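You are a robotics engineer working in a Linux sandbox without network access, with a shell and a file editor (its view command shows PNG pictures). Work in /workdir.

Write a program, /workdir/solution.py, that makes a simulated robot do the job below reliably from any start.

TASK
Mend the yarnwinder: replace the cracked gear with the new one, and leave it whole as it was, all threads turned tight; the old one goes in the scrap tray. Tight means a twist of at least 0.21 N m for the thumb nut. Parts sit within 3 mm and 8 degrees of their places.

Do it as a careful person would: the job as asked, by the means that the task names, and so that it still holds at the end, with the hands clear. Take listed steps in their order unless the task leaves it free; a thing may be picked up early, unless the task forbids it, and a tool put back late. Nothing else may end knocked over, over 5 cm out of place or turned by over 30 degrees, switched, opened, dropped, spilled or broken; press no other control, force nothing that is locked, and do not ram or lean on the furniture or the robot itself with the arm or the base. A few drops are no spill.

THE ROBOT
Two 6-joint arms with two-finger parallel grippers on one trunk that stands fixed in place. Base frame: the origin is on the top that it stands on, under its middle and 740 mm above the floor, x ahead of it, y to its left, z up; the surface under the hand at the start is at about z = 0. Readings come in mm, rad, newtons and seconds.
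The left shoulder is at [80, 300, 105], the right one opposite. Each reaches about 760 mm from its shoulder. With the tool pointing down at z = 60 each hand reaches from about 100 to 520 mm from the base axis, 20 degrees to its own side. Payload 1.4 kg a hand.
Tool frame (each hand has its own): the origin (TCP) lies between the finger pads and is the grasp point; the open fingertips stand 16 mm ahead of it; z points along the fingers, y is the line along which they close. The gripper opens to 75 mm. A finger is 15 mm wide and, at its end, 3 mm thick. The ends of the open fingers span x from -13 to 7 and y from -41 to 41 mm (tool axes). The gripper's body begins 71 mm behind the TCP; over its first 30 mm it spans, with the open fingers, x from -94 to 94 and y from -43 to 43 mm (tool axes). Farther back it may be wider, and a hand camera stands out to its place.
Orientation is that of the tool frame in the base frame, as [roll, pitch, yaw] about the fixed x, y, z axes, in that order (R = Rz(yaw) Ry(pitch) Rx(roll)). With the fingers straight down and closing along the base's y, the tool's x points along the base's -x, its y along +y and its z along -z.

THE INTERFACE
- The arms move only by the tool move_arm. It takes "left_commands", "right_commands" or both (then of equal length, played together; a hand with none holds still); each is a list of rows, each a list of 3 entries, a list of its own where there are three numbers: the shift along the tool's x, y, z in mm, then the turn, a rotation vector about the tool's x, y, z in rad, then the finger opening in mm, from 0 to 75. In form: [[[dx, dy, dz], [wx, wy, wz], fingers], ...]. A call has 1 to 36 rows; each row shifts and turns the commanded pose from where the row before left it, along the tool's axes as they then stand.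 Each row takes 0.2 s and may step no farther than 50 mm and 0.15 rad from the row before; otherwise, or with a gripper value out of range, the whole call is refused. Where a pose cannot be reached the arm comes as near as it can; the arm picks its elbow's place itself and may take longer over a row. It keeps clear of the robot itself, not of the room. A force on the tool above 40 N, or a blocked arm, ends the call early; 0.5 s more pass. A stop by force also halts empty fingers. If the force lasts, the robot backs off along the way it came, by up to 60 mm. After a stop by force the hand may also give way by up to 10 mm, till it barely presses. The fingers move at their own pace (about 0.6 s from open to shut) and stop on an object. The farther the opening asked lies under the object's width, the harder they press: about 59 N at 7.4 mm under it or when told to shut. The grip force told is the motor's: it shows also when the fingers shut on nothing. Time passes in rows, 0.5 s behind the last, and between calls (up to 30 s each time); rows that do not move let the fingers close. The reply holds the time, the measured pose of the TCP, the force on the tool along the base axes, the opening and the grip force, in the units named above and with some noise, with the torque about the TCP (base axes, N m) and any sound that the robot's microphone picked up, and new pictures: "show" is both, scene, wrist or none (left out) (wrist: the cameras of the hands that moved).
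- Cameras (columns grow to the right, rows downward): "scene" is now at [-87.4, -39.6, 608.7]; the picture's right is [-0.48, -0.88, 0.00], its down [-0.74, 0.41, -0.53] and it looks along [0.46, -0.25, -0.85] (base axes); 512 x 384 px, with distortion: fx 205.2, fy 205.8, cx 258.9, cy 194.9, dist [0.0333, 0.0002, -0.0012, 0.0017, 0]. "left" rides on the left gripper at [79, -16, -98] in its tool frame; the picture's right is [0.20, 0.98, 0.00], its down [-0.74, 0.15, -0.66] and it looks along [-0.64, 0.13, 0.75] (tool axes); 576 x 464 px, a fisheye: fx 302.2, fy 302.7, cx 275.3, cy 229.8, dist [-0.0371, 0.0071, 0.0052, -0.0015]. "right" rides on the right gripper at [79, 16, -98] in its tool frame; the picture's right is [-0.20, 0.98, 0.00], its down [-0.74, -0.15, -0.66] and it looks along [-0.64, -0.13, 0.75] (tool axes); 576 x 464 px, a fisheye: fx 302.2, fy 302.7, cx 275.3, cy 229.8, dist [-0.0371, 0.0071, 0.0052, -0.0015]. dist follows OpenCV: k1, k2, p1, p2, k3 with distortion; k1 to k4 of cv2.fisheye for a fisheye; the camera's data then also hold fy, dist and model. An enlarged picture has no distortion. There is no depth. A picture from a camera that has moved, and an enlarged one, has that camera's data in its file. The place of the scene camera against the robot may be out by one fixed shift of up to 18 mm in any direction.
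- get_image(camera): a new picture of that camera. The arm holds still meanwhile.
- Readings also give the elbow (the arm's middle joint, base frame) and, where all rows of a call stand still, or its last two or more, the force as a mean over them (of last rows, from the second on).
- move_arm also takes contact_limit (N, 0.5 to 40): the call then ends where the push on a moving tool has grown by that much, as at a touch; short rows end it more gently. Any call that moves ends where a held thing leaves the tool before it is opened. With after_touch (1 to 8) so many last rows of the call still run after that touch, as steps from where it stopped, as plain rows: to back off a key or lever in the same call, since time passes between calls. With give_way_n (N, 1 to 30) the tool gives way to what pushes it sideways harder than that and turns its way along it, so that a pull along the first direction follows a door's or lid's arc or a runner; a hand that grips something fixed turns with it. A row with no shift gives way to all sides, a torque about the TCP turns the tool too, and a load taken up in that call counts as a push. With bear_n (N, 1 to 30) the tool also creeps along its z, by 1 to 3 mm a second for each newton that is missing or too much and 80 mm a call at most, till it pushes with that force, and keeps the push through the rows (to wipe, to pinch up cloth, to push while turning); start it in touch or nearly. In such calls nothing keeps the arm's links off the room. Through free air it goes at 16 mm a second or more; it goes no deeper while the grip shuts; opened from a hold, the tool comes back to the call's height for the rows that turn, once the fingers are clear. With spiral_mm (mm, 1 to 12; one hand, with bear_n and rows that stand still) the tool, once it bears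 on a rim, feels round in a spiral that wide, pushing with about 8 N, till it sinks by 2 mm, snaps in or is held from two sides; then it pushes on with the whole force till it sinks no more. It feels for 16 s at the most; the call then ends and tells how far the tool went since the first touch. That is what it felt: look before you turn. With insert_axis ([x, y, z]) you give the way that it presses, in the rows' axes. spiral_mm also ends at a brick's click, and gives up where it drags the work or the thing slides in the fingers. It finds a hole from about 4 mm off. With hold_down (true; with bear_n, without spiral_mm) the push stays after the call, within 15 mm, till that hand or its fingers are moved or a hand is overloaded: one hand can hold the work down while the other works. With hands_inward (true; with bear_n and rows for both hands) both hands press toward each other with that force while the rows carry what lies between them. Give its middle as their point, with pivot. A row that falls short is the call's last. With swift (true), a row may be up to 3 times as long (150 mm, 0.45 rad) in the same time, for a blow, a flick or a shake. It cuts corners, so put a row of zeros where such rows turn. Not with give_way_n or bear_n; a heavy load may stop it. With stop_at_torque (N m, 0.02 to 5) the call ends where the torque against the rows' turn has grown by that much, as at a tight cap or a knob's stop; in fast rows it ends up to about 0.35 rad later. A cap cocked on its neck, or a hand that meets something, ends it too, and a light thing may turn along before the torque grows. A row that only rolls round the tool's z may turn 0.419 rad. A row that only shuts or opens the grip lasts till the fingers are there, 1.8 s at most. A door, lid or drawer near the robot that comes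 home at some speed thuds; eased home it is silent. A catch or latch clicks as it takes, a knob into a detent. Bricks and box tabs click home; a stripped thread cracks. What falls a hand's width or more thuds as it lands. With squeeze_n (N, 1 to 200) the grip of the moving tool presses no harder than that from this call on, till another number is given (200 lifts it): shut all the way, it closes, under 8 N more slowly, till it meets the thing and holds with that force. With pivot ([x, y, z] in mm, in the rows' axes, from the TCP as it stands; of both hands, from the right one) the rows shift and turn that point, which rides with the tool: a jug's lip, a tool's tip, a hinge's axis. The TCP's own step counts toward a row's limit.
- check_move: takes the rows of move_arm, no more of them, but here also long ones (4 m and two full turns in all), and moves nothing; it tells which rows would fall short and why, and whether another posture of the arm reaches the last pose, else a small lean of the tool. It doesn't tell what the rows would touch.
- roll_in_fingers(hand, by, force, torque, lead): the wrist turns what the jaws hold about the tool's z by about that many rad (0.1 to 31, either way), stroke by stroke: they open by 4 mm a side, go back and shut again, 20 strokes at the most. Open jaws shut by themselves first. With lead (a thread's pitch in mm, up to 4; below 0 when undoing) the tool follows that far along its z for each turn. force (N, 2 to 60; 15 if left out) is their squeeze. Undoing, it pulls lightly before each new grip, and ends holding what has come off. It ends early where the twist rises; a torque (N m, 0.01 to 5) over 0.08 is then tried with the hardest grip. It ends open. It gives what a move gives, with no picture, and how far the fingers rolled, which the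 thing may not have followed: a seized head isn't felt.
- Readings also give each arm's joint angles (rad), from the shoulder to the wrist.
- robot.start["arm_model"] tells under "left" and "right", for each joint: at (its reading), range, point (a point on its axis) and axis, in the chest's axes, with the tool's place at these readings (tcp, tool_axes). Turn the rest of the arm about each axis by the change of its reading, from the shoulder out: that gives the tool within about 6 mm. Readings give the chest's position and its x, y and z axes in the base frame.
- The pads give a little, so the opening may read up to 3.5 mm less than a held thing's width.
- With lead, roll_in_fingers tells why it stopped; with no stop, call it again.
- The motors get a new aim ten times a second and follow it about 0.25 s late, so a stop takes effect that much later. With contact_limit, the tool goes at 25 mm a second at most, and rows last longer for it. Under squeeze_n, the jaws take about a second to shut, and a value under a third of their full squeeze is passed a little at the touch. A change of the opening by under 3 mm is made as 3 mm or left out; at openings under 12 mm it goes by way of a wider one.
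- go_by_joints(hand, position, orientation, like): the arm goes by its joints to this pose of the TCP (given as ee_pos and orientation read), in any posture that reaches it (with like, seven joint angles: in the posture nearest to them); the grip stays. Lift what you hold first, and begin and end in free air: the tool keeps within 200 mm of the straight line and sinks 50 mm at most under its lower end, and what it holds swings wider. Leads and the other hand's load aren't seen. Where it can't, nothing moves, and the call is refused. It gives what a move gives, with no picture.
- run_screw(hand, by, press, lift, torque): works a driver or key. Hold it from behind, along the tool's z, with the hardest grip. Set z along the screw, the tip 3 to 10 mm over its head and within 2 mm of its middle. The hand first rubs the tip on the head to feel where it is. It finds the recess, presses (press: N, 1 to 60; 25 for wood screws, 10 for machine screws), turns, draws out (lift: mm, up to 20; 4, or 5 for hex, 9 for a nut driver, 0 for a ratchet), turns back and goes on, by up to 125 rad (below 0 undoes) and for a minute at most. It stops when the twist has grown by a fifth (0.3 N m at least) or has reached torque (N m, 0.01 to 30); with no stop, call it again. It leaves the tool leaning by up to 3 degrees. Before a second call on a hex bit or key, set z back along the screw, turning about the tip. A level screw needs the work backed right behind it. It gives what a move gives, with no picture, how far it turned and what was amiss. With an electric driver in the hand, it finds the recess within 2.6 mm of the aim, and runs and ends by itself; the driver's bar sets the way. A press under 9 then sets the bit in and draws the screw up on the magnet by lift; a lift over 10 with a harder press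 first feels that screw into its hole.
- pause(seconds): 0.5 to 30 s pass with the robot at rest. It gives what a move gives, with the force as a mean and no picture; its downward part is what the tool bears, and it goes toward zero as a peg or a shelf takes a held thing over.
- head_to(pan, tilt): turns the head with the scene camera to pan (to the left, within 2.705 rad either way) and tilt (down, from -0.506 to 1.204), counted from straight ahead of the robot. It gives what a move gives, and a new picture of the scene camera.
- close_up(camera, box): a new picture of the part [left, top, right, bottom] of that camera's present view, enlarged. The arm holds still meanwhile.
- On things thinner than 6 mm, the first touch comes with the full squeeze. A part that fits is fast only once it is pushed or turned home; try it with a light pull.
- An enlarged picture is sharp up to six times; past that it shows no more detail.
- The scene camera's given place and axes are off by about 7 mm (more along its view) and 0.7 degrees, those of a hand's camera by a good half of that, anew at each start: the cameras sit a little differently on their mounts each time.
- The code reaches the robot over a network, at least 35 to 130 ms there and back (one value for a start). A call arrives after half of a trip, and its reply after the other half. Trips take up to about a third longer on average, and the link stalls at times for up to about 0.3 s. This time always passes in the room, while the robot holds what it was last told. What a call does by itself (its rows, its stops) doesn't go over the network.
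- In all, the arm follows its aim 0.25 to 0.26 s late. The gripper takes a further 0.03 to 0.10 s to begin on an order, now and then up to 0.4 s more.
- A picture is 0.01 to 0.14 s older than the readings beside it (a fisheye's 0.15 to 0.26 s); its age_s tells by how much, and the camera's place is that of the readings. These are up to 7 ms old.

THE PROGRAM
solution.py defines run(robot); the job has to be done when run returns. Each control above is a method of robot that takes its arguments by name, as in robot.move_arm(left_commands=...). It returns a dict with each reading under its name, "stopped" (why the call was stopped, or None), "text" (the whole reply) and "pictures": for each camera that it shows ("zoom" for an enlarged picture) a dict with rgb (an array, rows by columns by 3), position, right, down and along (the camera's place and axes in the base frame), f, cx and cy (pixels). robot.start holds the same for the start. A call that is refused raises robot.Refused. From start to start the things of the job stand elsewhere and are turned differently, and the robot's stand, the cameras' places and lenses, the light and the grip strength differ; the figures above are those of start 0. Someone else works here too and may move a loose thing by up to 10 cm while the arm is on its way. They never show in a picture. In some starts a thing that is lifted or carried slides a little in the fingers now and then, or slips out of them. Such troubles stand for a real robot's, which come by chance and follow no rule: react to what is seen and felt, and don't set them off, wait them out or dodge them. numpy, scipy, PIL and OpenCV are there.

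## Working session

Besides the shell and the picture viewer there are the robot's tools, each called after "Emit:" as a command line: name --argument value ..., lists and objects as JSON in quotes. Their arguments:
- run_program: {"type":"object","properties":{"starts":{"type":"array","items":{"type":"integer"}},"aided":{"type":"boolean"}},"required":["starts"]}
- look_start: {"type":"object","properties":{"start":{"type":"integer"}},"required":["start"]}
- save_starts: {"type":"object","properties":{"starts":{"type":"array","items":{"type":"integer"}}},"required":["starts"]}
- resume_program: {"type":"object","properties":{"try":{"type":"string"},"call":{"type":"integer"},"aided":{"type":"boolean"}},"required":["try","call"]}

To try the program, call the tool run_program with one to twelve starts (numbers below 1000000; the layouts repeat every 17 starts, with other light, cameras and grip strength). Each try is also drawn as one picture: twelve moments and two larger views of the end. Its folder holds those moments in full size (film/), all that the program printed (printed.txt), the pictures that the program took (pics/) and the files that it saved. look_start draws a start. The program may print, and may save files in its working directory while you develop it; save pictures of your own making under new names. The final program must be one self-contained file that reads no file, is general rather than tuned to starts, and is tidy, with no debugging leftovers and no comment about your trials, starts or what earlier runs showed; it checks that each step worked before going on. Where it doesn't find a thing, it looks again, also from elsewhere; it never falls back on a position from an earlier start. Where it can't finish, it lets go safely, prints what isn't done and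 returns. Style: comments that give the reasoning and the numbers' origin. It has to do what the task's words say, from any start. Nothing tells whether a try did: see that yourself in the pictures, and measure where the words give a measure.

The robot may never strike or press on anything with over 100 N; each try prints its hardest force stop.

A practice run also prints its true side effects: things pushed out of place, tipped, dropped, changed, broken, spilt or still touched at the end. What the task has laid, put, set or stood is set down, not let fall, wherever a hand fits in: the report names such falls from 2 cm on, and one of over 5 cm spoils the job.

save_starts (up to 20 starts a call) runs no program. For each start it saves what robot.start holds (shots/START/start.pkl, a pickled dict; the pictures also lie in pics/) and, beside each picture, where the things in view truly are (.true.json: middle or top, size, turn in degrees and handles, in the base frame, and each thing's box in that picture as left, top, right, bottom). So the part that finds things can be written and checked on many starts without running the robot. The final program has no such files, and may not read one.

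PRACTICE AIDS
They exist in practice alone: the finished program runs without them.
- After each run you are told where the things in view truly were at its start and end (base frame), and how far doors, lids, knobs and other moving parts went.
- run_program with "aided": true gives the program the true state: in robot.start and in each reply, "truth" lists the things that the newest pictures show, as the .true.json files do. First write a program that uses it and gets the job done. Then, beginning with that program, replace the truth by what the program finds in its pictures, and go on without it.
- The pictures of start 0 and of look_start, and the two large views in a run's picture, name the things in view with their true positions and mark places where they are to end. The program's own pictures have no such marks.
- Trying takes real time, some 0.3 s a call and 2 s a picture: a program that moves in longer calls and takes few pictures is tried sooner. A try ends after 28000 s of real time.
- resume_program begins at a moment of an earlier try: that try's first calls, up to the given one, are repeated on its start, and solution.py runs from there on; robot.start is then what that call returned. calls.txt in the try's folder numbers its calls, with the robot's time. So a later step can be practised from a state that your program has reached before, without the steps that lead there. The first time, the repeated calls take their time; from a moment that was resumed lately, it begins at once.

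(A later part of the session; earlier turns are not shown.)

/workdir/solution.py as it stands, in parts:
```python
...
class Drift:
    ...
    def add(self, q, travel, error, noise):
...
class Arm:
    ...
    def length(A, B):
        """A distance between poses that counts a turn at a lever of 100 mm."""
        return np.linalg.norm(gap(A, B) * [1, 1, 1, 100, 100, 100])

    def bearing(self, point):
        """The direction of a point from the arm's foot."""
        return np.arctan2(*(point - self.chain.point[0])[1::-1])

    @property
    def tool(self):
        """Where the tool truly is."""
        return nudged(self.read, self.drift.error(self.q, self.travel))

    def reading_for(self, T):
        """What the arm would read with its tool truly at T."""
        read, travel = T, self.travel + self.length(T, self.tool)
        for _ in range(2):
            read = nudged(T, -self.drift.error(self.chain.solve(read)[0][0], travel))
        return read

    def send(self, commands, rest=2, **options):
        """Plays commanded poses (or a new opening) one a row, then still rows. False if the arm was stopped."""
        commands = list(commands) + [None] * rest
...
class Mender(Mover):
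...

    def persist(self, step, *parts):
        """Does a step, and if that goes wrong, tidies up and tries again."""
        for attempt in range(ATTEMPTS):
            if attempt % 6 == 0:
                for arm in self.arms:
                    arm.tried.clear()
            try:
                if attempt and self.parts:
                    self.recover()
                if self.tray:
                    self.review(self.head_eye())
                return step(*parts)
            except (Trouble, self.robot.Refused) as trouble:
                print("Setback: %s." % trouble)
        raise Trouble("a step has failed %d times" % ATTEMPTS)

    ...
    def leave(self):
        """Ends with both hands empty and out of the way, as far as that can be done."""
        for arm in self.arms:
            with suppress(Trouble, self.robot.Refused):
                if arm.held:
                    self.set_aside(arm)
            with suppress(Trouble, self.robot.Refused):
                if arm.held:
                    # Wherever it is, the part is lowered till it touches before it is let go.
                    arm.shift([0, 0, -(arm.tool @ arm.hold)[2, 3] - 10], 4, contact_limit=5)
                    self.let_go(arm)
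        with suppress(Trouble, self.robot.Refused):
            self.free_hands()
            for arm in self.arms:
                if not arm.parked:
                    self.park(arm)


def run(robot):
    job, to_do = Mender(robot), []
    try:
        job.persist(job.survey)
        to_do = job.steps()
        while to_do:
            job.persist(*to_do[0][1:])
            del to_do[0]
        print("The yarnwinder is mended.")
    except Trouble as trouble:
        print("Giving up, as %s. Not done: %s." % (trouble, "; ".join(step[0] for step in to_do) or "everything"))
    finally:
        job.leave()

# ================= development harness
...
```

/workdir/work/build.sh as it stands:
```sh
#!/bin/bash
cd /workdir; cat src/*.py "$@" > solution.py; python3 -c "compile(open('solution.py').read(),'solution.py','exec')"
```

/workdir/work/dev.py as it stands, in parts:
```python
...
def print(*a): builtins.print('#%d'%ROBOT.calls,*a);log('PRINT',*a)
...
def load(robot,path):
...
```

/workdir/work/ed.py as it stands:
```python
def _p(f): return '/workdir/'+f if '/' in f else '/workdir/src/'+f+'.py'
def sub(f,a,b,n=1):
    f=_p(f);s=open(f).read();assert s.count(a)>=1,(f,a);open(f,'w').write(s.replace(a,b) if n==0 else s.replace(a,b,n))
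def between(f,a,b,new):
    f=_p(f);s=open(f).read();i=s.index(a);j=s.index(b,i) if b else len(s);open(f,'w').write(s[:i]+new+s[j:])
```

Emit:
save_starts --starts '[1000,1001,1002,1003,1004,1005,1006,1007,1008,1009,1010,1011,1012,1013,1014,1015,1016,1017,1018,1019]'

```text
shots/1000: start.pkl, pics/000_scene.true.json, pics/000_right.true.json, pics/000_left.true.json
shots/1001: start.pkl, pics/000_scene.true.json, pics/000_right.true.json, pics/000_left.true.json
shots/1002: start.pkl, pics/000_scene.true.json, pics/000_right.true.json, pics/000_left.true.json
shots/1003: start.pkl, pics/000_scene.true.json, pics/000_right.true.json, pics/000_left.true.json
shots/1004: start.pkl, pics/000_scene.true.json, pics/000_right.true.json, pics/000_left.true.json
shots/1005: start.pkl, pics/000_scene.true.json, pics/000_right.true.json, pics/000_left.true.json
start 1006: the simulator could not run this start; take another
shots/1007: start.pkl, pics/000_scene.true.json, pics/000_right.true.json, pics/000_left.true.json
shots/1008: start.pkl, pics/000_scene.true.json, pics/000_right.true.json, pics/000_left.true.json
shots/1009: start.pkl, pics/000_scene.true.json, pics/000_right.true.json, pics/000_left.true.json
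shots/1010: start.pkl, pics/000_scene.true.json, pics/000_right.true.json, pics/000_left.true.json
shots/1011: start.pkl, pics/000_scene.true.json, pics/000_right.true.json, pics/000_left.true.json
shots/1012: start.pkl, pics/000_scene.true.json, pics/000_right.true.json, pics/000_left.true.json
shots/1013: start.pkl, pics/000_scene.true.json, pics/000_right.true.json, pics/000_left.true.json
shots/1014: start.pkl, pics/000_scene.true.json, pics/000_right.true.json, pics/000_left.true.json
shots/1015: start.pkl, pics/000_scene.true.json, pics/000_right.true.json, pics/000_left.true.json
shots/1016: start.pkl, pics/000_scene.true.json, pics/000_right.true.json, pics/000_left.true.json
shots/1017: start.pkl, pics/000_scene.true.json, pics/000_right.true.json, pics/000_left.true.json
shots/1018: start.pkl, pics/000_scene.true.json, pics/000_right.true.json, pics/000_left.true.json
shots/1019: start.pkl, pics/000_scene.true.json, pics/000_right.true.json, pics/000_left.true.json
```

```bash
cd /workdir && ls shots | wc -l; ls shots/1000 shots/1000/pics; python3 -c "
import json;d=json.load(open('/workdir/shots/1000/pics/000_scene.true.json'));print(type(d), (d if isinstance(d,list) else list(d.items()))[:2])"
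```

```text
36
shots/1000:
pics
start.pkl

shots/1000/pics:
000_left.json
000_left.png
000_left.true.json
000_right.json
000_right.png
000_right.true.json
000_scene.json
000_scene.png
000_scene.true.json
<class 'dict'> [('time_s', 0.0), ('things', [{'name': 'new gear', 'centre': [234.0, 170.0, 32.0], 'size': [77.0, 77.0, 64.0], 'yaw': 84.0, 'tilt': 0, 'foot_top_z': [0.0, 64.0], 'box': [128, 261, 164, 294]}, {'name': 'double gear', 'centre': [270.0, -130.0, 38.0], 'size': [65.0, 65.0, 35.0], 'yaw': -90.0, 'tilt': 0, 'foot_top_z': [20.0, 55.0], 'box': [253, 231, 276, 242]}, {'name': 'bridge bar', 'centre': [270.0, -130.0, 62.0], 'size': [286.0, 42.0, 11.0], 'yaw': -90.0, 'tilt': 0, 'foot_top_z': [56.0, 67.0], 'box': [206, 205, 322, 246]}, {'name': 'crank', 'centre': [253.0, -78.0, 91.0], 'size': [30.0, 63.0, 43.0], 'yaw': -90.0, 'tilt': 1, 'foot_top_z': [70.0, 113.0], 'box': [237, 220, 252, 245]}, {'name': 'yarn cone', 'centre': [270.0, -175.0, 112.0], 'size': [80.0, 80.0, 85.0], 'yaw': -90.0, 'tilt': 0, 'foot_top_z': [70.0, 155.0], 'box': [266, 193, 299, 233]}, {'name': 'thumb nut', 'centre': [270.0, -5.0, 74.0], 'size': [30.0, 30.0, 15.0], 'yaw': -90.0, 'tilt': 0, 'foot_top_z': [67.0, 82.0], 'box': [207, 226, 220, 239]}, {'name': 'thumb nut', 'centre': [270.0, -255.0, 74.0], 'size': [30.0, 30.0, 15.0], 'yaw': -90.0, 'tilt': 0, 'foot_top_z': [67.0, 82.0], 'box': [307, 205, 319, 216]}, {'name': 'axle cap', 'centre': [270.0, -78.0, 93.0], 'size': [22.0, 22.0, 15.0], 'yaw': -90.0, 'tilt': 0, 'foot_top_z': [85.0, 100.0], 'box': [238, 217, 248, 228]}, {'name': 'cracked gear', 'centre': [270.0, -78.0, 52.0], 'size': [77.0, 77.0, 64.0], 'yaw': -90.0, 'tilt': 0, 'foot_top_z': [20.0, 84.0], 'box': [231, 236, 259, 251]}, {'name': 'scrap', 'top': [310.0, -500.0, 4.0], 'size': [144.0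, 124.0], 'yaw': -90.0}, {'name': 'leaflet', 'centre': [485.0, -81.0, 133.0], 'size': [420.0, 193.0, 265.0], 'yaw': -86.0, 'tilt': 0, 'foot_top_z': [0.0, 265.0], 'box': [126, 87, 305, 224]}, {'name': 'scrap tray', 'centre': [310.0, -500.0, 14.0], 'size': [150.0, 130.0, 28.0], 'yaw': -90.0, 'tilt': 0, 'foot_top_z': [0.0, 28.0], 'box': [390, 172, 422, 216]}])]
```

```bash
cd /workdir && cat > work/ini.py <<'EOF'
import json,glob,sys,numpy as np
for f in sorted(glob.glob('/workdir/shots/*/pics/000_scene.true.json'),key=lambda f:int(f.split('/')[3])):
    s=int(f.split('/')[3])
    if s<int(sys.argv[1]): continue
    T={}
    for t in json.load(open(f))['things']: T.setdefault(t['name'],t)
    b=np.array(T['bridge bar']['centre']);out=[]
    for n,d in (('yarn cone',(0,-45,50)),('crank',(-17,52,29)),('axle cap',(0,52,31)),('cracked gear',(0,52,-10))):
        if n not in T: out.append(n+' unseen');continue
        e=np.array(T[n]['centre'])-b-d
        if np.abs(e).max()>1.5 or T[n]['tilt']>2 or abs(T[n]['yaw']+90)>2: out.append((n,e.tolist(),T[n]['yaw'],T[n]['tilt']))
    print(s,s%17,b[:2].astype(int),T['bridge bar']['yaw'],T.get('new gear',{}).get('centre'),T.get('leaflet',{}).get('centre'),out)
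EOF
python3 work/ini.py 1000
```

```text
1000 14 [ 270 -130] -90.0 [234.0, 170.0, 32.0] [485.0, -81.0, 133.0] []
1001 15 [320 -30] -90.0 [377.0, 291.0, 32.0] [527.0, -68.0, 133.0] []
1002 16 [320  20] -90.0 [350.0, 274.0, 32.0] [571.0, 135.0, 133.0] []
1003 0 [ 270 -130] -90.0 [169.0, 28.0, 32.0] [471.0, -117.0, 133.0] []
1004 1 [ 270 -130] -90.0 [86.0, 111.0, 32.0] [474.0, -44.0, 133.0] []
1005 2 [320 -80] -90.0 [224.0, 122.0, 32.0] [561.0, -11.0, 133.0] []
1007 4 [320 -30] -90.0 [317.0, 194.0, 32.0] [535.0, -52.0, 133.0] []
1008 5 [320  20] -90.0 [411.0, 258.0, 32.0] [570.0, -36.0, 133.0] []
1009 6 [ 320 -180] -90.0 [214.0, 111.0, 32.0] [509.0, -99.0, 133.0] [('yarn cone', [0.0, 0.0, 0.0], -114.0, 0)]
1010 7 [ 220 -130] -90.0 [165.0, 120.0, 32.0] [451.0, -28.0, 133.0] []
1011 8 [ 320 -130] -90.0 [325.0, 143.0, 32.0] [604.0, -22.0, 133.0] []
1012 9 [320 -80] -90.0 [193.0, 217.0, 32.0] [587.0, -1.0, 133.0] []
1013 10 [ 220 -130] -90.0 [91.0, -135.0, 32.0] [411.0, -104.0, 133.0] []
1014 11 [220 -80] -90.0 [238.0, 146.0, 32.0] [495.0, -39.0, 133.0] []
1015 12 [ 320 -230] -90.0 [282.0, -3.0, 32.0] [565.0, -285.0, 133.0] []
1016 13 [ 270 -130] -90.0 [126.0, 46.0, 32.0] [456.0, -144.0, 133.0] []
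1017 14 [ 270 -130] -90.0 [234.0, 170.0, 32.0] [485.0, -81.0, 133.0] []
1018 15 [320 -30] -90.0 [377.0, 291.0, 32.0] [527.0, -68.0, 133.0] []
1019 16 [320  20] -90.0 [350.0, 274.0, 32.0] [571.0, 135.0, 133.0] []
```

Emit:
save_starts --starts '[1023,1026,1040,1043,1057,1060,1074,1077,1091,1094,1108,1111,1125,1128,1142,1145,1159,1162,1176,1179]'

```text
shots/1023: start.pkl, pics/000_scene.true.json, pics/000_right.true.json, pics/000_left.true.json
shots/1026: start.pkl, pics/000_scene.true.json, pics/000_right.true.json, pics/000_left.true.json
shots/1040: start.pkl, pics/000_scene.true.json, pics/000_right.true.json, pics/000_left.true.json
shots/1043: start.pkl, pics/000_scene.true.json, pics/000_right.true.json, pics/000_left.true.json
shots/1057: start.pkl, pics/000_scene.true.json, pics/000_right.true.json, pics/000_left.true.json
shots/1060: start.pkl, pics/000_scene.true.json, pics/000_right.true.json, pics/000_left.true.json
shots/1074: start.pkl, pics/000_scene.true.json, pics/000_right.true.json, pics/000_left.true.json
shots/1077: start.pkl, pics/000_scene.true.json, pics/000_right.true.json, pics/000_left.true.json
shots/1091: start.pkl, pics/000_scene.true.json, pics/000_right.true.json, pics/000_left.true.json
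shots/1094: start.pkl, pics/000_scene.true.json, pics/000_right.true.json, pics/000_left.true.json
shots/1108: start.pkl, pics/000_scene.true.json, pics/000_right.true.json, pics/000_left.true.json
shots/1111: start.pkl, pics/000_scene.true.json, pics/000_right.true.json, pics/000_left.true.json
shots/1125: start.pkl, pics/000_scene.true.json, pics/000_right.true.json, pics/000_left.true.json
shots/1128: start.pkl, pics/000_scene.true.json, pics/000_right.true.json, pics/000_left.true.json
shots/1142: start.pkl, pics/000_scene.true.json, pics/000_right.true.json, pics/000_left.true.json
shots/1145: start.pkl, pics/000_scene.true.json, pics/000_right.true.json, pics/000_left.true.json
shots/1159: start.pkl, pics/000_scene.true.json, pics/000_right.true.json, pics/000_left.true.json
shots/1162: start.pkl, pics/000_scene.true.json, pics/000_right.true.json, pics/000_left.true.json
shots/1176: start.pkl, pics/000_scene.true.json, pics/000_right.true.json, pics/000_left.true.json
shots/1179: start.pkl, pics/000_scene.true.json, pics/000_right.true.json, pics/000_left.true.json
```

```bash
cd /workdir && python3 work/ini.py 1020; grep -h "truly" runs/*/printed.txt 2>/dev/null | head -2 | cut -c1-200; ls runs/043_start88
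```

```text
1023 3 [ 320 -180] -90.0 [360.0, 94.0, 32.0] [599.0, -55.0, 133.0] []
1026 6 [ 320 -180] -90.0 [214.0, 111.0, 32.0] [509.0, -99.0, 133.0] [('yarn cone', [-1.0, -1.0, 0.0], -82.0, 0)]
1040 3 [ 320 -180] -90.0 [360.0, 94.0, 32.0] [599.0, -55.0, 133.0] []
1043 6 [ 320 -180] -90.0 [214.0, 111.0, 32.0] [509.0, -99.0, 133.0] [('yarn cone', [-1.0, -1.0, 0.0], -86.0, 0)]
1057 3 [ 320 -180] -90.0 [360.0, 94.0, 32.0] [599.0, -55.0, 133.0] []
1060 6 [ 320 -180] -90.0 [214.0, 111.0, 32.0] [509.0, -99.0, 133.0] [('yarn cone', [0.0, -1.0, 0.0], -78.0, 0)]
1074 3 [ 320 -180] -90.0 [360.0, 94.0, 32.0] [599.0, -55.0, 133.0] [('yarn cone', [1.0, 0.0, 0.0], -116.0, 0)]
1077 6 [ 320 -180] -90.0 [214.0, 111.0, 32.0] [509.0, -99.0, 133.0] [('yarn cone', [0.0, 0.0, 0.0], -103.0, 0)]
1091 3 [ 320 -180] -90.0 [360.0, 94.0, 32.0] [599.0, -55.0, 133.0] [('yarn cone', [1.0, 0.0, 0.0], -78.0, 0)]
1094 6 [ 320 -180] -90.0 [214.0, 111.0, 32.0] [509.0, -99.0, 133.0] [('yarn cone', [0.0, 0.0, 0.0], -107.0, 0)]
1108 3 [ 320 -180] -90.0 [360.0, 94.0, 32.0] [599.0, -55.0, 133.0] [('yarn cone', [1.0, 0.0, 0.0], -116.0, 0)]
1111 6 [ 320 -180] -90.0 [214.0, 111.0, 32.0] [509.0, -99.0, 133.0] [('yarn cone', [0.0, -1.0, 0.0], -78.0, 0)]
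1125 3 [ 320 -180] -90.0 [360.0, 94.0, 32.0] [599.0, -55.0, 133.0] [('yarn cone', [0.0, 0.0, 0.0], -115.0, 0)]
1128 6 [ 320 -180] -90.0 [214.0, 111.0, 32.0] [509.0, -99.0, 133.0] [('yarn cone', [0.0, 0.0, 0.0], -102.0, 0)]
1142 3 [ 320 -180] -90.0 [360.0, 94.0, 32.0] [599.0, -55.0, 133.0] [('yarn cone', [-1.0, 0.0, 0.0], -95.0, 0)]
1145 6 [ 320 -180] -90.0 [214.0, 111.0, 32.0] [509.0, -99.0, 133.0] [('yarn cone', [0.0, 0.0, 0.0], -103.0, 0)]
1159 3 [ 320 -180] -90.0 [360.0, 94.0, 32.0] [599.0, -55.0, 133.0] [('yarn cone', [0.0, 0.0, 0.0], -113.0, 0)]
1162 6 [ 320 -180] -90.0 [214.0, 111.0, 32.0] [509.0, -99.0, 133.0] [('yarn cone', [0.0, 0.0, 0.0], -107.0, 0)]
1176 3 [ 320 -180] -90.0 [360.0, 94.0, 32.0] [599.0, -55.0, 133.0] []
1179 6 [ 320 -180] -90.0 [214.0, 111.0, 32.0] [509.0, -99.0, 133.0] []
calls.txt
ck_00.pkl
ck_01.pkl
ck_02.pkl
ck_03.pkl
ck_04.pkl
ck_05.pkl
ck_06.pkl
ck_07.pkl
ck_08.pkl
ck_09.pkl
ck_10.pkl
ck_11.pkl
ck_12.pkl
ck_13.pkl
ck_14.pkl
ck_15.pkl
ck_16.pkl
ck_17.pkl
ck_end.pkl
ck_t135.pkl
film
film.png
fit_0004.pkl
fit_0005.pkl
fit_0006.pkl
fit_0012.pkl
fit_0013.pkl
fit_0014.pkl
fit_0016.pkl
fit_0018.pkl
fit_0019.pkl
fit_0020.pkl
fit_0025.pkl
fit_0027.pkl
fit_0070.pkl
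fit_0071.pkl
fit_0072.pkl
fit_0091.pkl
fit_0111.pkl
fit_0113.pkl
fit_0116.pkl
fit_0117.pkl
fit_0118.pkl
fit_0120.pkl
fit_0179.pkl
fit_0181.pkl
log.txt
pics
printed.txt
solution.py
```

```bash
cd /workdir && cat src/b_shape.py; sed -n 1,124p src/f_find.py; sed -n 198,230p src/f_find.py
```

```text
# ---------------------------------------------------------------- shapes

# Typical RGB of each material. Only their ratios are used, so light and colour cast drop out.
COLOURS = {
    "table": (160, 156, 140), "beech": (172, 138, 76), "walnut": (105, 68, 44), "steel": (135, 128, 115),
    "brass": (150, 105, 22), "red": (135, 36, 30), "knob": (170, 135, 78), "green": (66, 130, 70),
    "blue": (38, 72, 112), "black": (52, 50, 46), "ochre": (135, 108, 36), "orange": (180, 72, 18),
    "slate": (75, 77, 73), "finger": (48, 46, 42), "bore": (60, 44, 32),
}
MATERIALS = list(COLOURS)
# Log colour as two hue axes and brightness; shading changes brightness, so that counts less.
HUE_AXES = np.array([[0.707, -0.707, 0], [0.408, 0.408, -0.816], [0.2, 0.2, 0.2]])
DARK = 12.0  # added before the logarithm, to keep the grain of dark pixels down
TONES = np.log(np.array([COLOURS[m] for m in MATERIALS]) + DARK) @ HUE_AXES.T


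def turned(profile, x=0.0, y=0.0, sides=32, phase=0.0):
    """Corners of a convex lathe shape with the profile [(radius, z), ...]."""
    a = phase + np.arange(sides) * 2 * np.pi / sides
    return np.vstack([np.c_[x + r * np.cos(a), y + r * np.sin(a), np.full(sides, z)] for r, z in profile])


def block(x0, x1, y0, y1, z0, z1, bevel=0.0):
    """Corners of a box with bevelled edges."""
    out = []
    for sx, sy, sz in np.ndindex(2, 2, 2):
        corner = np.array([(x0, x1)[sx], (y0, y1)[sy], (z0, z1)[sz]], float)
        inward = bevel * (1 - 2 * np.array([sx, sy, sz]))
        out += [corner + inward * keep for keep in 1 - np.eye(3)]
    return np.array(out)


def teeth(count, sections, phase=0.0):
    """One convex piece a tooth, from its corners (radius, half width, z)."""
    one = [(r, side * w, z) for r, w, z in sections for side in (1, -1)]
    return [carry(upright(yaw=phase + 2 * np.pi * i / count), one) for i in range(count)]


def skin(corners, spacing):
    """Points all over a convex piece, about `spacing` apart."""
    hull = ConvexHull(corners)
    points = [hull.points[hull.vertices]]
    for a, b, c in hull.points[hull.simplices]:
        n = int(2 * np.ptp([a, b, c], axis=0).max() / spacing) + 1
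        i, j = np.triu_indices(n + 1)
        points.append(a + np.outer(i, b - a) / n + np.outer(n - j, c - a) / n)
    points = np.vstack(points)
    return points[np.unique(np.round(points / spacing), axis=0, return_index=True)[1]]


def solid(corners):
    """The upright cylinder or the box round a piece: middle, half sizes and rounding of the corners."""
    middle, half = (corners.max(0) + corners.min(0)) / 2, np.ptp(corners, axis=0) / 2
    radius = np.hypot(*(corners - middle)[:, :2].T).max()
    if radius < 1.16 * half[:2].min():
        return middle, np.array([0, 0, half[2]]), radius
    return middle, half, 0.0


class Shape:
    """A rigid thing made of convex pieces, with sample points along its edges.

    pieces: [(corners, material, trust)]; trust weighs the piece's edges, 0 lets it only hide things.
    bores: [(x, y, radius)], upright holes through a flat shape.
    bulk: coarser pieces to keep clear of, where the true ones are many.
    plain: the share of its outline that has to show in a picture for the thing to count as seen.
    """

    def __init__(self, pieces, bores=(), bulk=None, spacing=2.0, plain=0.6):
        self.plain = plain
        self.bulk = bulk or [piece[0] for piece in pieces]
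        self.solids = [solid(corners) for corners in self.bulk]
        self.planes, self.material, balls, rows = [], [], [], []
        for corners, material, trust in pieces:
            hull = ConvexHull(corners)
            self.planes.append(np.unique(hull.equations.round(5), axis=0))
            self.material.append(MATERIALS.index(material))
            middle = (corners.max(0) + corners.min(0)) / 2
            balls.append(np.r_[middle, np.linalg.norm(corners - middle, axis=1).max()])
            if trust:
                rows += self._edge_rows(hull, spacing, trust)
        self.corners = np.vstack([piece[0] for piece in pieces])
        self.balls, self.bores, self.height = np.array(balls), bores, self.corners[:, 2].max()
        for x, y, radius in bores:
            for a in np.linspace(0, 2 * np.pi, int(4 * np.pi * radius / spacing), endpoint=False):
                c, s = np.cos(a), np.sin(a)
                rows += [[x + radius * c, y + radius * s, z, -s, c, 0, *UP, *-UP, 0.5] for z in (0, self.height)]
        rows = np.array(rows).reshape(-1, 13)
        self.point, self.tangent, self.face_a, self.face_b = np.split(rows[:, :12], 4, axis=1)
        self.trust = rows[:, 12]

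    @staticmethod
    def _edge_rows(hull, spacing, trust):
        rows, normal = [], hull.equations[:, :3]
        for i, (corners, neighbours) in enumerate(zip(hull.simplices, hull.neighbors)):
            for k, j in enumerate(neighbours):
                if j < i or normal[i] @ normal[j] > 0.99999:
                    continue
                a, b = hull.points[np.delete(corners, k)]
                length = np.linalg.norm(b - a)
                n = max(1, round(length / spacing))
                weight = trust * min(1.0, length / n / spacing)
                rows += [[*(a + (b - a) * (m + 0.5) / n), *((b - a) / length), *normal[i], *normal[j], weight]
                         for m in range(n)]
        return rows

    @cached_property
    def skin(self):
        return np.vstack([skin(corners, 8.0) for corners in self.bulk])

    @cached_property
    def footprint(self):
        """Points of the shape's shadow from above, 3 mm over its foot."""
        points = np.c_[self.skin[:, :2], np.full(len(self.skin), 3)]
        return points[np.unique(np.round(points / 18), axis=0, return_index=True)[1]]

    def distance(self, points):
        """Signed distance of points (..., 3) from the bulk."""
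        nearest = np.full(points.shape[:-1], np.inf)
        for middle, half, rounding in self.solids:
            x, y, z = np.moveaxis(np.abs(points - middle) - half, -1, 0)
            side = np.hypot(np.maximum(x, 0), np.maximum(y, 0)) + np.minimum(np.maximum(x, y), 0) - rounding
            distance = np.hypot(np.maximum(side, 0), np.maximum(z, 0)) + np.minimum(np.maximum(side, z), 0)
            nearest = np.minimum(nearest, distance)
        return nearest

    def cast(self, origin, rays):
        """Distance to the first piece along each ray (inf for none), and its material."""
        depth, material = np.full(len(rays), np.inf), np.zeros(len(rays), int)
        to = self.balls[:, :3] - origin
        near = (to * to).sum(1) - (rays @ to.T) ** 2 < self.balls[:, 3] ** 2
        for k in np.flatnonzero(near.any(0)):
            i, planes = np.flatnonzero(near[:, k]), self.planes[k]
            slope = rays[i] @ planes[:, :3].T
            t = -(planes[:, :3] @ origin + planes[:, 3]) / np.where(slope == 0, 1e-12, slope)
            enter, leave = np.where(slope < 0, t, -np.inf).max(1), np.where(slope < 0, np.inf, t).min(1)
            hit = (enter < leave) & (enter > 0) & (enter < depth[i])
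            depth[i[hit]], material[i[hit]] = enter[hit], self.material[k]
        for x, y, radius in self.bores:
            t = (np.array([[self.height], [0]]) - origin[2]) / np.minimum(rays[:, 2], -1e-6)
            enters, leaves = np.linalg.norm(origin[:2] - (x, y) + t[..., None] * rays[:, :2], axis=2) < radius + 0.1
            depth[enters], material[enters] = np.where(leaves, np.inf, t[1])[enters], MATERIALS.index("bore")
        return depth, material


def cast(things, rays):
    """Casts rays from the camera at things, a list of (shape, pose in the camera's frame).

    Gives depth, material and the index of the thing hit; whatever is not modelled counts as table.
    """
    depth, material, owner = np.full(len(rays), np.inf), np.zeros(len(rays), int), np.full(len(rays), -1)
    for k, (shape, T) in enumerate(things):
        d, m = shape.cast(inv(T)[:3, 3], rays @ T[:3, :3])
        closer = d < depth
        depth[closer], material[closer], owner[closer] = d[closer], m[closer], k
    return depth, material, owner


class Outline:
    """The edges that a picture should show of things[k], with the change of colour across each."""

    def __init__(self, picture, things, k, most):
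        shape, T = things[k]
        self.picture = picture
        sight = shape.point - inv(T)[:3, 3]
        # An outline runs where one of an edge's two faces is turned to the camera and the other is not.
        i = np.flatnonzero(((sight * shape.face_a).sum(1) < 0) != ((sight * shape.face_b).sum(1) < 0))
        i = i[picture.shows(carry(T, shape.point[i]))]
        thinning = max(1.0, len(i) / most)
        i = i[np.arange(0, len(i) - 0.5, thinning).astype(int)]
        P, tangent = carry(T, shape.point[i]), shape.tangent[i] @ T[:3, :3].T
        across = np.cross(unit(P), tangent)
        foreshortening = np.linalg.norm(across, axis=1)
        across = unit(across)
        # Rays 0.8 mm to either side of an edge tell what meets there.
        rays = unit(np.vstack([P, P - 0.8 * across, P + 0.8 * across]))
        depth, material, owner = (found.reshape(3, -1) for found in cast(things, rays))
        depth -= np.linalg.norm(P, axis=1)
        change = TONES[material[2]] - TONES[material[1]]
        coloured = np.linalg.norm(change, axis=1) > 0.15
        seen = (depth[0] > -0.7) & ((depth > -8) | (owner == k)).all(0) & (foreshortening > 0.3) & coloured
        self.point, self.across = shape.point[i][seen], across[seen] @ T[:3, :3]
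        self.outward = np.where(depth[2] > depth[1], 1.0, -1.0)[seen]
        self.change, self.weight = unit(change[seen]), (thinning * shape.trust[i] * foreshortening)[seen]

    def pixels(self, T):
        """Each edge point's pixel, its unit normal there, and the pixels per mm across it."""
        px = self.picture.project(carry(T, self.point))
        step = self.picture.project(carry(T, self.point + 0.1 * self.across)) - px
        return px, unit(step), np.linalg.norm(step, axis=1) * 10

    def response(self, slope):
        """How well slopes of log colour (edge, sample, colour) agree with the expected edges."""
        return (slope @ HUE_AXES.T * self.change[:, None]).sum(-1)

    def shift(self, T, U):
        """How many pixels each edge moves across itself when the thing goes from T to U."""
        px, normal, _ = self.pixels(T)
        return ((self.picture.project(carry(U, self.point)) - px) * normal).sum(1)

    def agreement(self, poses, blur, T):
        """For many poses of the thing near T at once: the summed edge strength under the outline."""
        normal = self.pixels(T)[1]
        P = np.einsum("kij,nj->nki", poses[:, :3, :3], self.point) + poses[:, :3, 3]
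        px = self.picture.project(P)
        du, dv = (self.picture.at(px, image) for image in self.picture.slopes(blur))
        r = self.response(du * normal[:, None, :1] + dv * normal[:, None, 1:])
        return self.weight @ (np.tanh(r * blur / 0.12) * self.picture.shows(P))

    def match(self, T, reach):
        """Searches reach pixels to both sides of each edge; keeps where the best edge lies."""
        px, normal, self.scale = self.pixels(T)
        s = np.arange(-int(reach) - 3, int(reach) + 4)
        line = px[:, None] + s[:, None] * normal[:, None]
        side = normal[:, None, ::-1] * (1, -1)
        profile = sum(self.picture.at(line + k * side) for k in (-1, 0, 1)) / 3
        slope = gaussian_filter1d(profile, 0.9, axis=1, order=1, mode="nearest")
        r = self.response(slope / (gaussian_filter1d(profile, 4, axis=1, mode="nearest") + DARK))
        peak = (r[:, 1:-1] >= r[:, :-2]) & (r[:, 1:-1] > r[:, 2:]) & (np.abs(s[1:-1]) <= reach + 0.5)
        j = 1 + (peak * np.maximum(r[:, 1:-1], 0) * np.exp(-0.5 * (s[1:-1] / (0.7 * reach)) ** 2)).argmax(1)
        n = np.arange(len(j))
        low, top, high = r[n, j - 1], r[n, j], r[n, j + 1]
        self.found = peak[n, j - 1] & (top > 0.025)
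        shift = s[j] + np.clip(0.5 * (low - high) / np.minimum(low - 2 * top + high, -1e-9), -1, 1)
        self.normal, self.target = normal, px + shift[:, None] * normal

    def misfit(self, T):
        """Distance in pixels from each edge point to the edge that match found for it."""
        return ((self.picture.project(carry(T, self.point)) - self.target) * self.normal).sum(1)


# ---------------------------------------------------------------- finding things whose place is not known

# Places at table height that the arms can work on.
TABLE = np.array([(x, y, 0) for x in range(-30, 700, 7) for y in range(-700, 701, 7)], float)
# The leaflet's print in squares of 15 mm: "#" is inked, "." is bare.
PRINT = [
    ".############ ..............",
    ".              .............",
    ". ..... .... # ....## ....# ",
    "..# ........................",
    ".#####   .#......#.. ####...",
    ".. ########  .. ## . #####. ",
    "..... . #####..############ ",
    ". ....  .. ##  . # ##     # ",
    ". .... #.... # ....## ....# ",
    ". ##.... .................. ",
    ". #### .###  ... #.....  ...",
    ".##### .#####..###... ## ...",
    "... ## ... ## .#####  #### .",
    "  .... ......    ######     ",
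    "......#..## .#..............",
    "....#....##### ...#########.",
    ". ### ..########..#########.",
    ". ####.... ##### .#########.",
    "... ## ..... ###..         .",
    "............................",]


def standing(points, yaws=(0.0,)):
    """Upright poses at all these points, in all these directions."""
    poses = np.repeat([upright(yaw=yaw) for yaw in yaws], len(points), 0)
    poses[:, :3, 3] = np.tile(points, (len(yaws), 1))
    return poses


def thinned(points, spacing):
    return points[((points - TABLE[0]) % spacing == 0).all(1)]


def peaks(poses, score, count, apart=25.0):
    """The best few poses that are not all alike."""
    chosen = []
    for k in np.argsort(-score)[:400]:
        if len(chosen) < count and all(Arm.length(poses[k], poses[j]) > apart for j in chosen):
            chosen.append(k)
    return chosen


def from_above(group, x, y):
    """The topmost points of a group of (shape, pose) over these places, and their materials."""
    rays = unit(np.c_[x.ravel(), y.ravel(), np.full(x.size, -1e5)])
    depth, material, _ = cast([(shape, raised(T, -1e5)) for shape, T in group], rays)
    return np.c_[x.ravel(), y.ravel(), np.maximum(0, 1e5 + rays[:, 2] * depth)], material


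def lowered(poses, points, group):
    """Lowers poses till one of the points that go with them meets the table or a group of (shape, pose)."""
    P = points @ poses[:, :3, :3].transpose(0, 2, 1) + poses[:, None, :3, 3]
    low, high = P.min((0, 1))[:2], P.max((0, 1))[:2]
    x, y = np.mgrid[low[0]:high[0] + 4:4, low[1]:high[1] + 4:4]
    ground = from_above(group, x, y)[0][:, 2].reshape(x.shape)
    i, j = np.moveaxis(((P[..., :2] - low) / 4).round().astype(int), -1, 0)
    poses[:, 2, 3] += (ground[i, j] - P[..., 2]).max(1)
    return poses


def top_view(group):
    """Points on a group of (shape, pose) as seen from above, their materials, and a ring round it on the table."""
    corners = np.vstack([carry(T, shape.corners) for shape, T in group])
    low, high = corners.min(0), corners.max(0)
    step = np.sqrt(np.prod((high - low)[:2] + 24) / 220)
    x, y = np.meshgrid(*(np.arange(a - 12, b + 12 + step, step) for a, b in zip(low[:2], high[:2])))
    points, material = from_above(group, x, y)
    hit = material > 0
    beside = np.linalg.norm(points[:, None, :2] - points[hit, :2], axis=2).min(1)
    return points[hit], material[hit], points[(beside > 6) & (beside < 8 + 1.5 * step)]


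class Eye:
    """What a camera shows now. camera is its true pose; known lists (shape, pose) of what may hide things."""

    def __init__(self, robot, name, picture, camera, known):
        self.robot, self.name, self.picture, self.camera = robot, name, picture, camera
        self.known, self.maps = self.in_view(known), {}
        self.glimpse = None  # where a thing seemed to be, though too little of it showed
        pixels = np.moveaxis(np.mgrid[2:picture.size[0]:4, 2:picture.size[1]:4], 0, -1)
        rays = picture.rays(pixels.reshape(-1, 2))
        self.depth = cast(self.known, rays)[0].reshape(pixels.shape[:2])
        # Colours are taken against the bare table's.
        down = rays @ camera[:3, :3].T
        ground = camera[:3, 3] - down * camera[2, 3] / np.minimum(down[:, 2:], -1e-3)
        bare = ((ground > TABLE.min(0) - UP) & (ground < TABLE.max(0) + UP)).all(1) & np.isinf(self.depth).ravel()
        self.tone = np.log(picture.rgb + DARK) @ HUE_AXES.T
        u, v = pixels.reshape(-1, 2)[bare & picture.shows(rays) | ~bare.any()].T
        order = np.argsort(-self.tone[v, u, 2])
        tones, lit = self.tone[v, u][order], int(0.7 * len(u)) + 1
        # Where the table is too bright for the camera it has lost its hue, so the next brightest places stand in.
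        glare = picture.rgb[v, u].max(1)[order] > 245
        hues = tones[np.argsort(glare, kind="stable")[:max(300, lit - glare.sum())], :2]
        self.tone -= (*np.median(hues, axis=0), np.median(tones[:lit, 2]))

    def in_view(self, group):
        return [(shape, inv(self.camera) @ T) for shape, T in group]

    def likeness(self, material):
        """For each pixel, from 0 to 1. The cameras show colours 0.65 to 1.15 times as deep as COLOURS."""
        if material not in self.maps:
            *hue, brightness = TONES[material] - TONES[0]
            depth = np.clip(self.tone[..., :2] @ hue / max(np.dot(hue, hue), 1e-6), 0.65, 1.15)
            off = np.linalg.norm(self.tone[..., :2] - depth[..., None] * hue, axis=2)
            # Grain blurs the hue of dark things, and shading that of deep colours.
            off /= 0.022 * np.exp(-brightness / 0.6) + 0.09 * np.hypot(*hue)
            self.maps[material] = np.exp(-0.5 * off ** 2 - 0.5 * ((self.tone[..., 2] - brightness) / 0.16) ** 2)
        return self.maps[material]

    def sample(self, image, poses, points):
        """For each pose: an image's values at points that go with the pose; hidden ones count nothing."""
        values = []
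        for T in np.array_split(inv(self.camera) @ poses, 1 + len(poses) // 4000):
            P = points @ T[:, :3, :3].transpose(0, 2, 1) + T[:, None, :3, 3]
            px = np.clip(self.picture.project(P), -1, 1e4).round().astype(int)
            u, v = np.moveaxis(np.clip(px, 0, self.picture.size - 1), -1, 0)
        score, T = max((best(T @ fine, 1, 1)[0] for _, T in best(coarse, 3, 4)), key=lambda pair: pair[0])
        return T @ LEAN if score > 0.33 else None

    def find(self, shape, guesses, hiding, flat):
        """The pose of a thing, or None. Each guess gives ways to lie that look alike, and upright poses to try them in.
        What is not known to lie flat on the table may be some 8 degrees from the nearest guess."""
        # A hand's camera is less sure of where the table lies than the head's.
        doubt = spread((8, 8, 1), (0.7, 0.7, 6)) if self.name == "scene" else spread((8, 8, 4), (1.5, 1.5, 6))
        found = []
        for rests, poses in guesses:
            score = self.colour_match([(shape, rests[0])], poses)
            found += [(score[k], poses[k], rest) for k in peaks(poses, score, 3 if flat else 1, 40) if score[k] > 0.25
                      for rest in rests]
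        least, best = shape.plain + 0.05, None
        for score, T, rest in sorted(found, key=lambda f: -f[0])[:6 if flat else 9]:
            if least < (0.88 if flat else 0.97):
                quality, T = self.fit([(shape, rest)], T, doubt if flat else spread((6, 6, 3), 6),
                                      [(other, inv(T) @ U) for other, U in hiding])
                # Most things land on their foot, so any other way to lie has to fit better.
                quality -= 0.04 * (tilt_of(T @ rest) > 8 * DEG)
                if quality > least and (tilt_of(T) < 6 * DEG and abs(T[2, 3]) < 12 if flat else tilt_of(T) < 20 * DEG):
                    least, best = quality, (level(T) if flat else T) @ rest
        return best
```

```bash
cd /workdir && cat > /tmp/e1.py <<'EOF'
exec(open('/workdir/work/ed.py').read())
sub('i_mend','''    def persist(self, step, *parts):
''','''    @property
    def setbacks(self):
        """What a step may fail with; numpy raises the last two where a view or a plan leaves nothing to go by."""
        return Trouble, self.robot.Refused, ValueError, IndexError

    def persist(self, step, *parts):
''')
sub('i_mend','except (Trouble, self.robot.Refused) as trouble:','except self.setbacks as trouble:')
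sub('i_mend','suppress(Trouble, self.robot.Refused)','suppress(*self.setbacks)',0)
sub('i_mend','''    except Trouble as trouble:
        print("Giving up, as %s. Not done: %s." % (trouble, "; ".join(step[0] for step in to_do) or "everything"))
    finally:
        job.leave()
''','''    except Exception as trouble:  # whatever stops the job, the hands still have to let go safely
        print("Giving up (%s). Not done: %s." % (trouble, "; ".join(step[0] for step in to_do) or "everything"))
    job.leave()
''')
EOF
python3 /tmp/e1.py && work/build.sh && tail -45 solution.py && python3 - <<'EOF'
import ast,re
src=open('/workdir/solution.py').read();t=ast.parse(src)
names=set()
for n in ast.walk(t):
    if isinstance(n,(ast.FunctionDef,ast.ClassDef)): names.add(n.name)
    if isinstance(n,ast.Assign):
        for x in n.targets:
            for y in ast.walk(x):
                if isinstance(y,ast.Name): names.add(y.id)
                if isinstance(y,ast.Attribute): names.add(y.attr)
    if isinstance(n,(ast.Import,ast.ImportFrom)):
        for a in n.names: names.add(a.asname or a.name)
print('once:',[n for n in names if len(re.findall(r'\b%s\b'%n,src))<2])
print(re.findall(r'.*(?:open\(|truth|pickle|TODO|debug|trial|earlier start|earlier run).*',src))
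EOF
```

```text
            if not plan:
                raise Trouble("no hand can turn the crank")
            self.reach_for(plan[0], crank, plan[1])
            self.close_on(plan[0], crank)
            self.turn_home(plan[0], crank)
            self.let_go(plan[0])

    def steps(self):
        """The leaflet's steps backward as far as the big gear, then forward again."""
        *others, old, new = self.parts.values()
        return ([("take off the " + p.name, self.take_off, p) for p in others]
                + [("scrap the cracked gear", self.scrap, old)]
                + [("put on the " + p.name, self.put_on, p) for p in [new] + others[::-1]]
                + [("turn the crank to where it pointed", self.point_crank, self.parts["crank"])])

    def leave(self):
        """Ends with both hands empty and out of the way, as far as that can be done."""
        for arm in self.arms:
            with suppress(*self.setbacks):
                if arm.held:
                    self.set_aside(arm)
            with suppress(*self.setbacks):
                if arm.held:
                    # Wherever it is, the part is lowered till it touches before it is let go.
                    arm.shift([0, 0, -(arm.tool @ arm.hold)[2, 3] - 10], 4, contact_limit=5)
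                    self.let_go(arm)
        with suppress(*self.setbacks):
            self.free_hands()
            for arm in self.arms:
                if not arm.parked:
                    self.park(arm)


def run(robot):
    job, to_do = Mender(robot), []
    try:
        job.persist(job.survey)
        to_do = job.steps()
        while to_do:
            job.persist(*to_do[0][1:])
            del to_do[0]
        print("The yarnwinder is mended.")
    except Exception as trouble:  # whatever stops the job, the hands still have to let go safely
        print("Giving up (%s). Not done: %s." % (trouble, "; ".join(step[0] for step in to_do) or "everything"))
    job.leave()
once: []
[]
```

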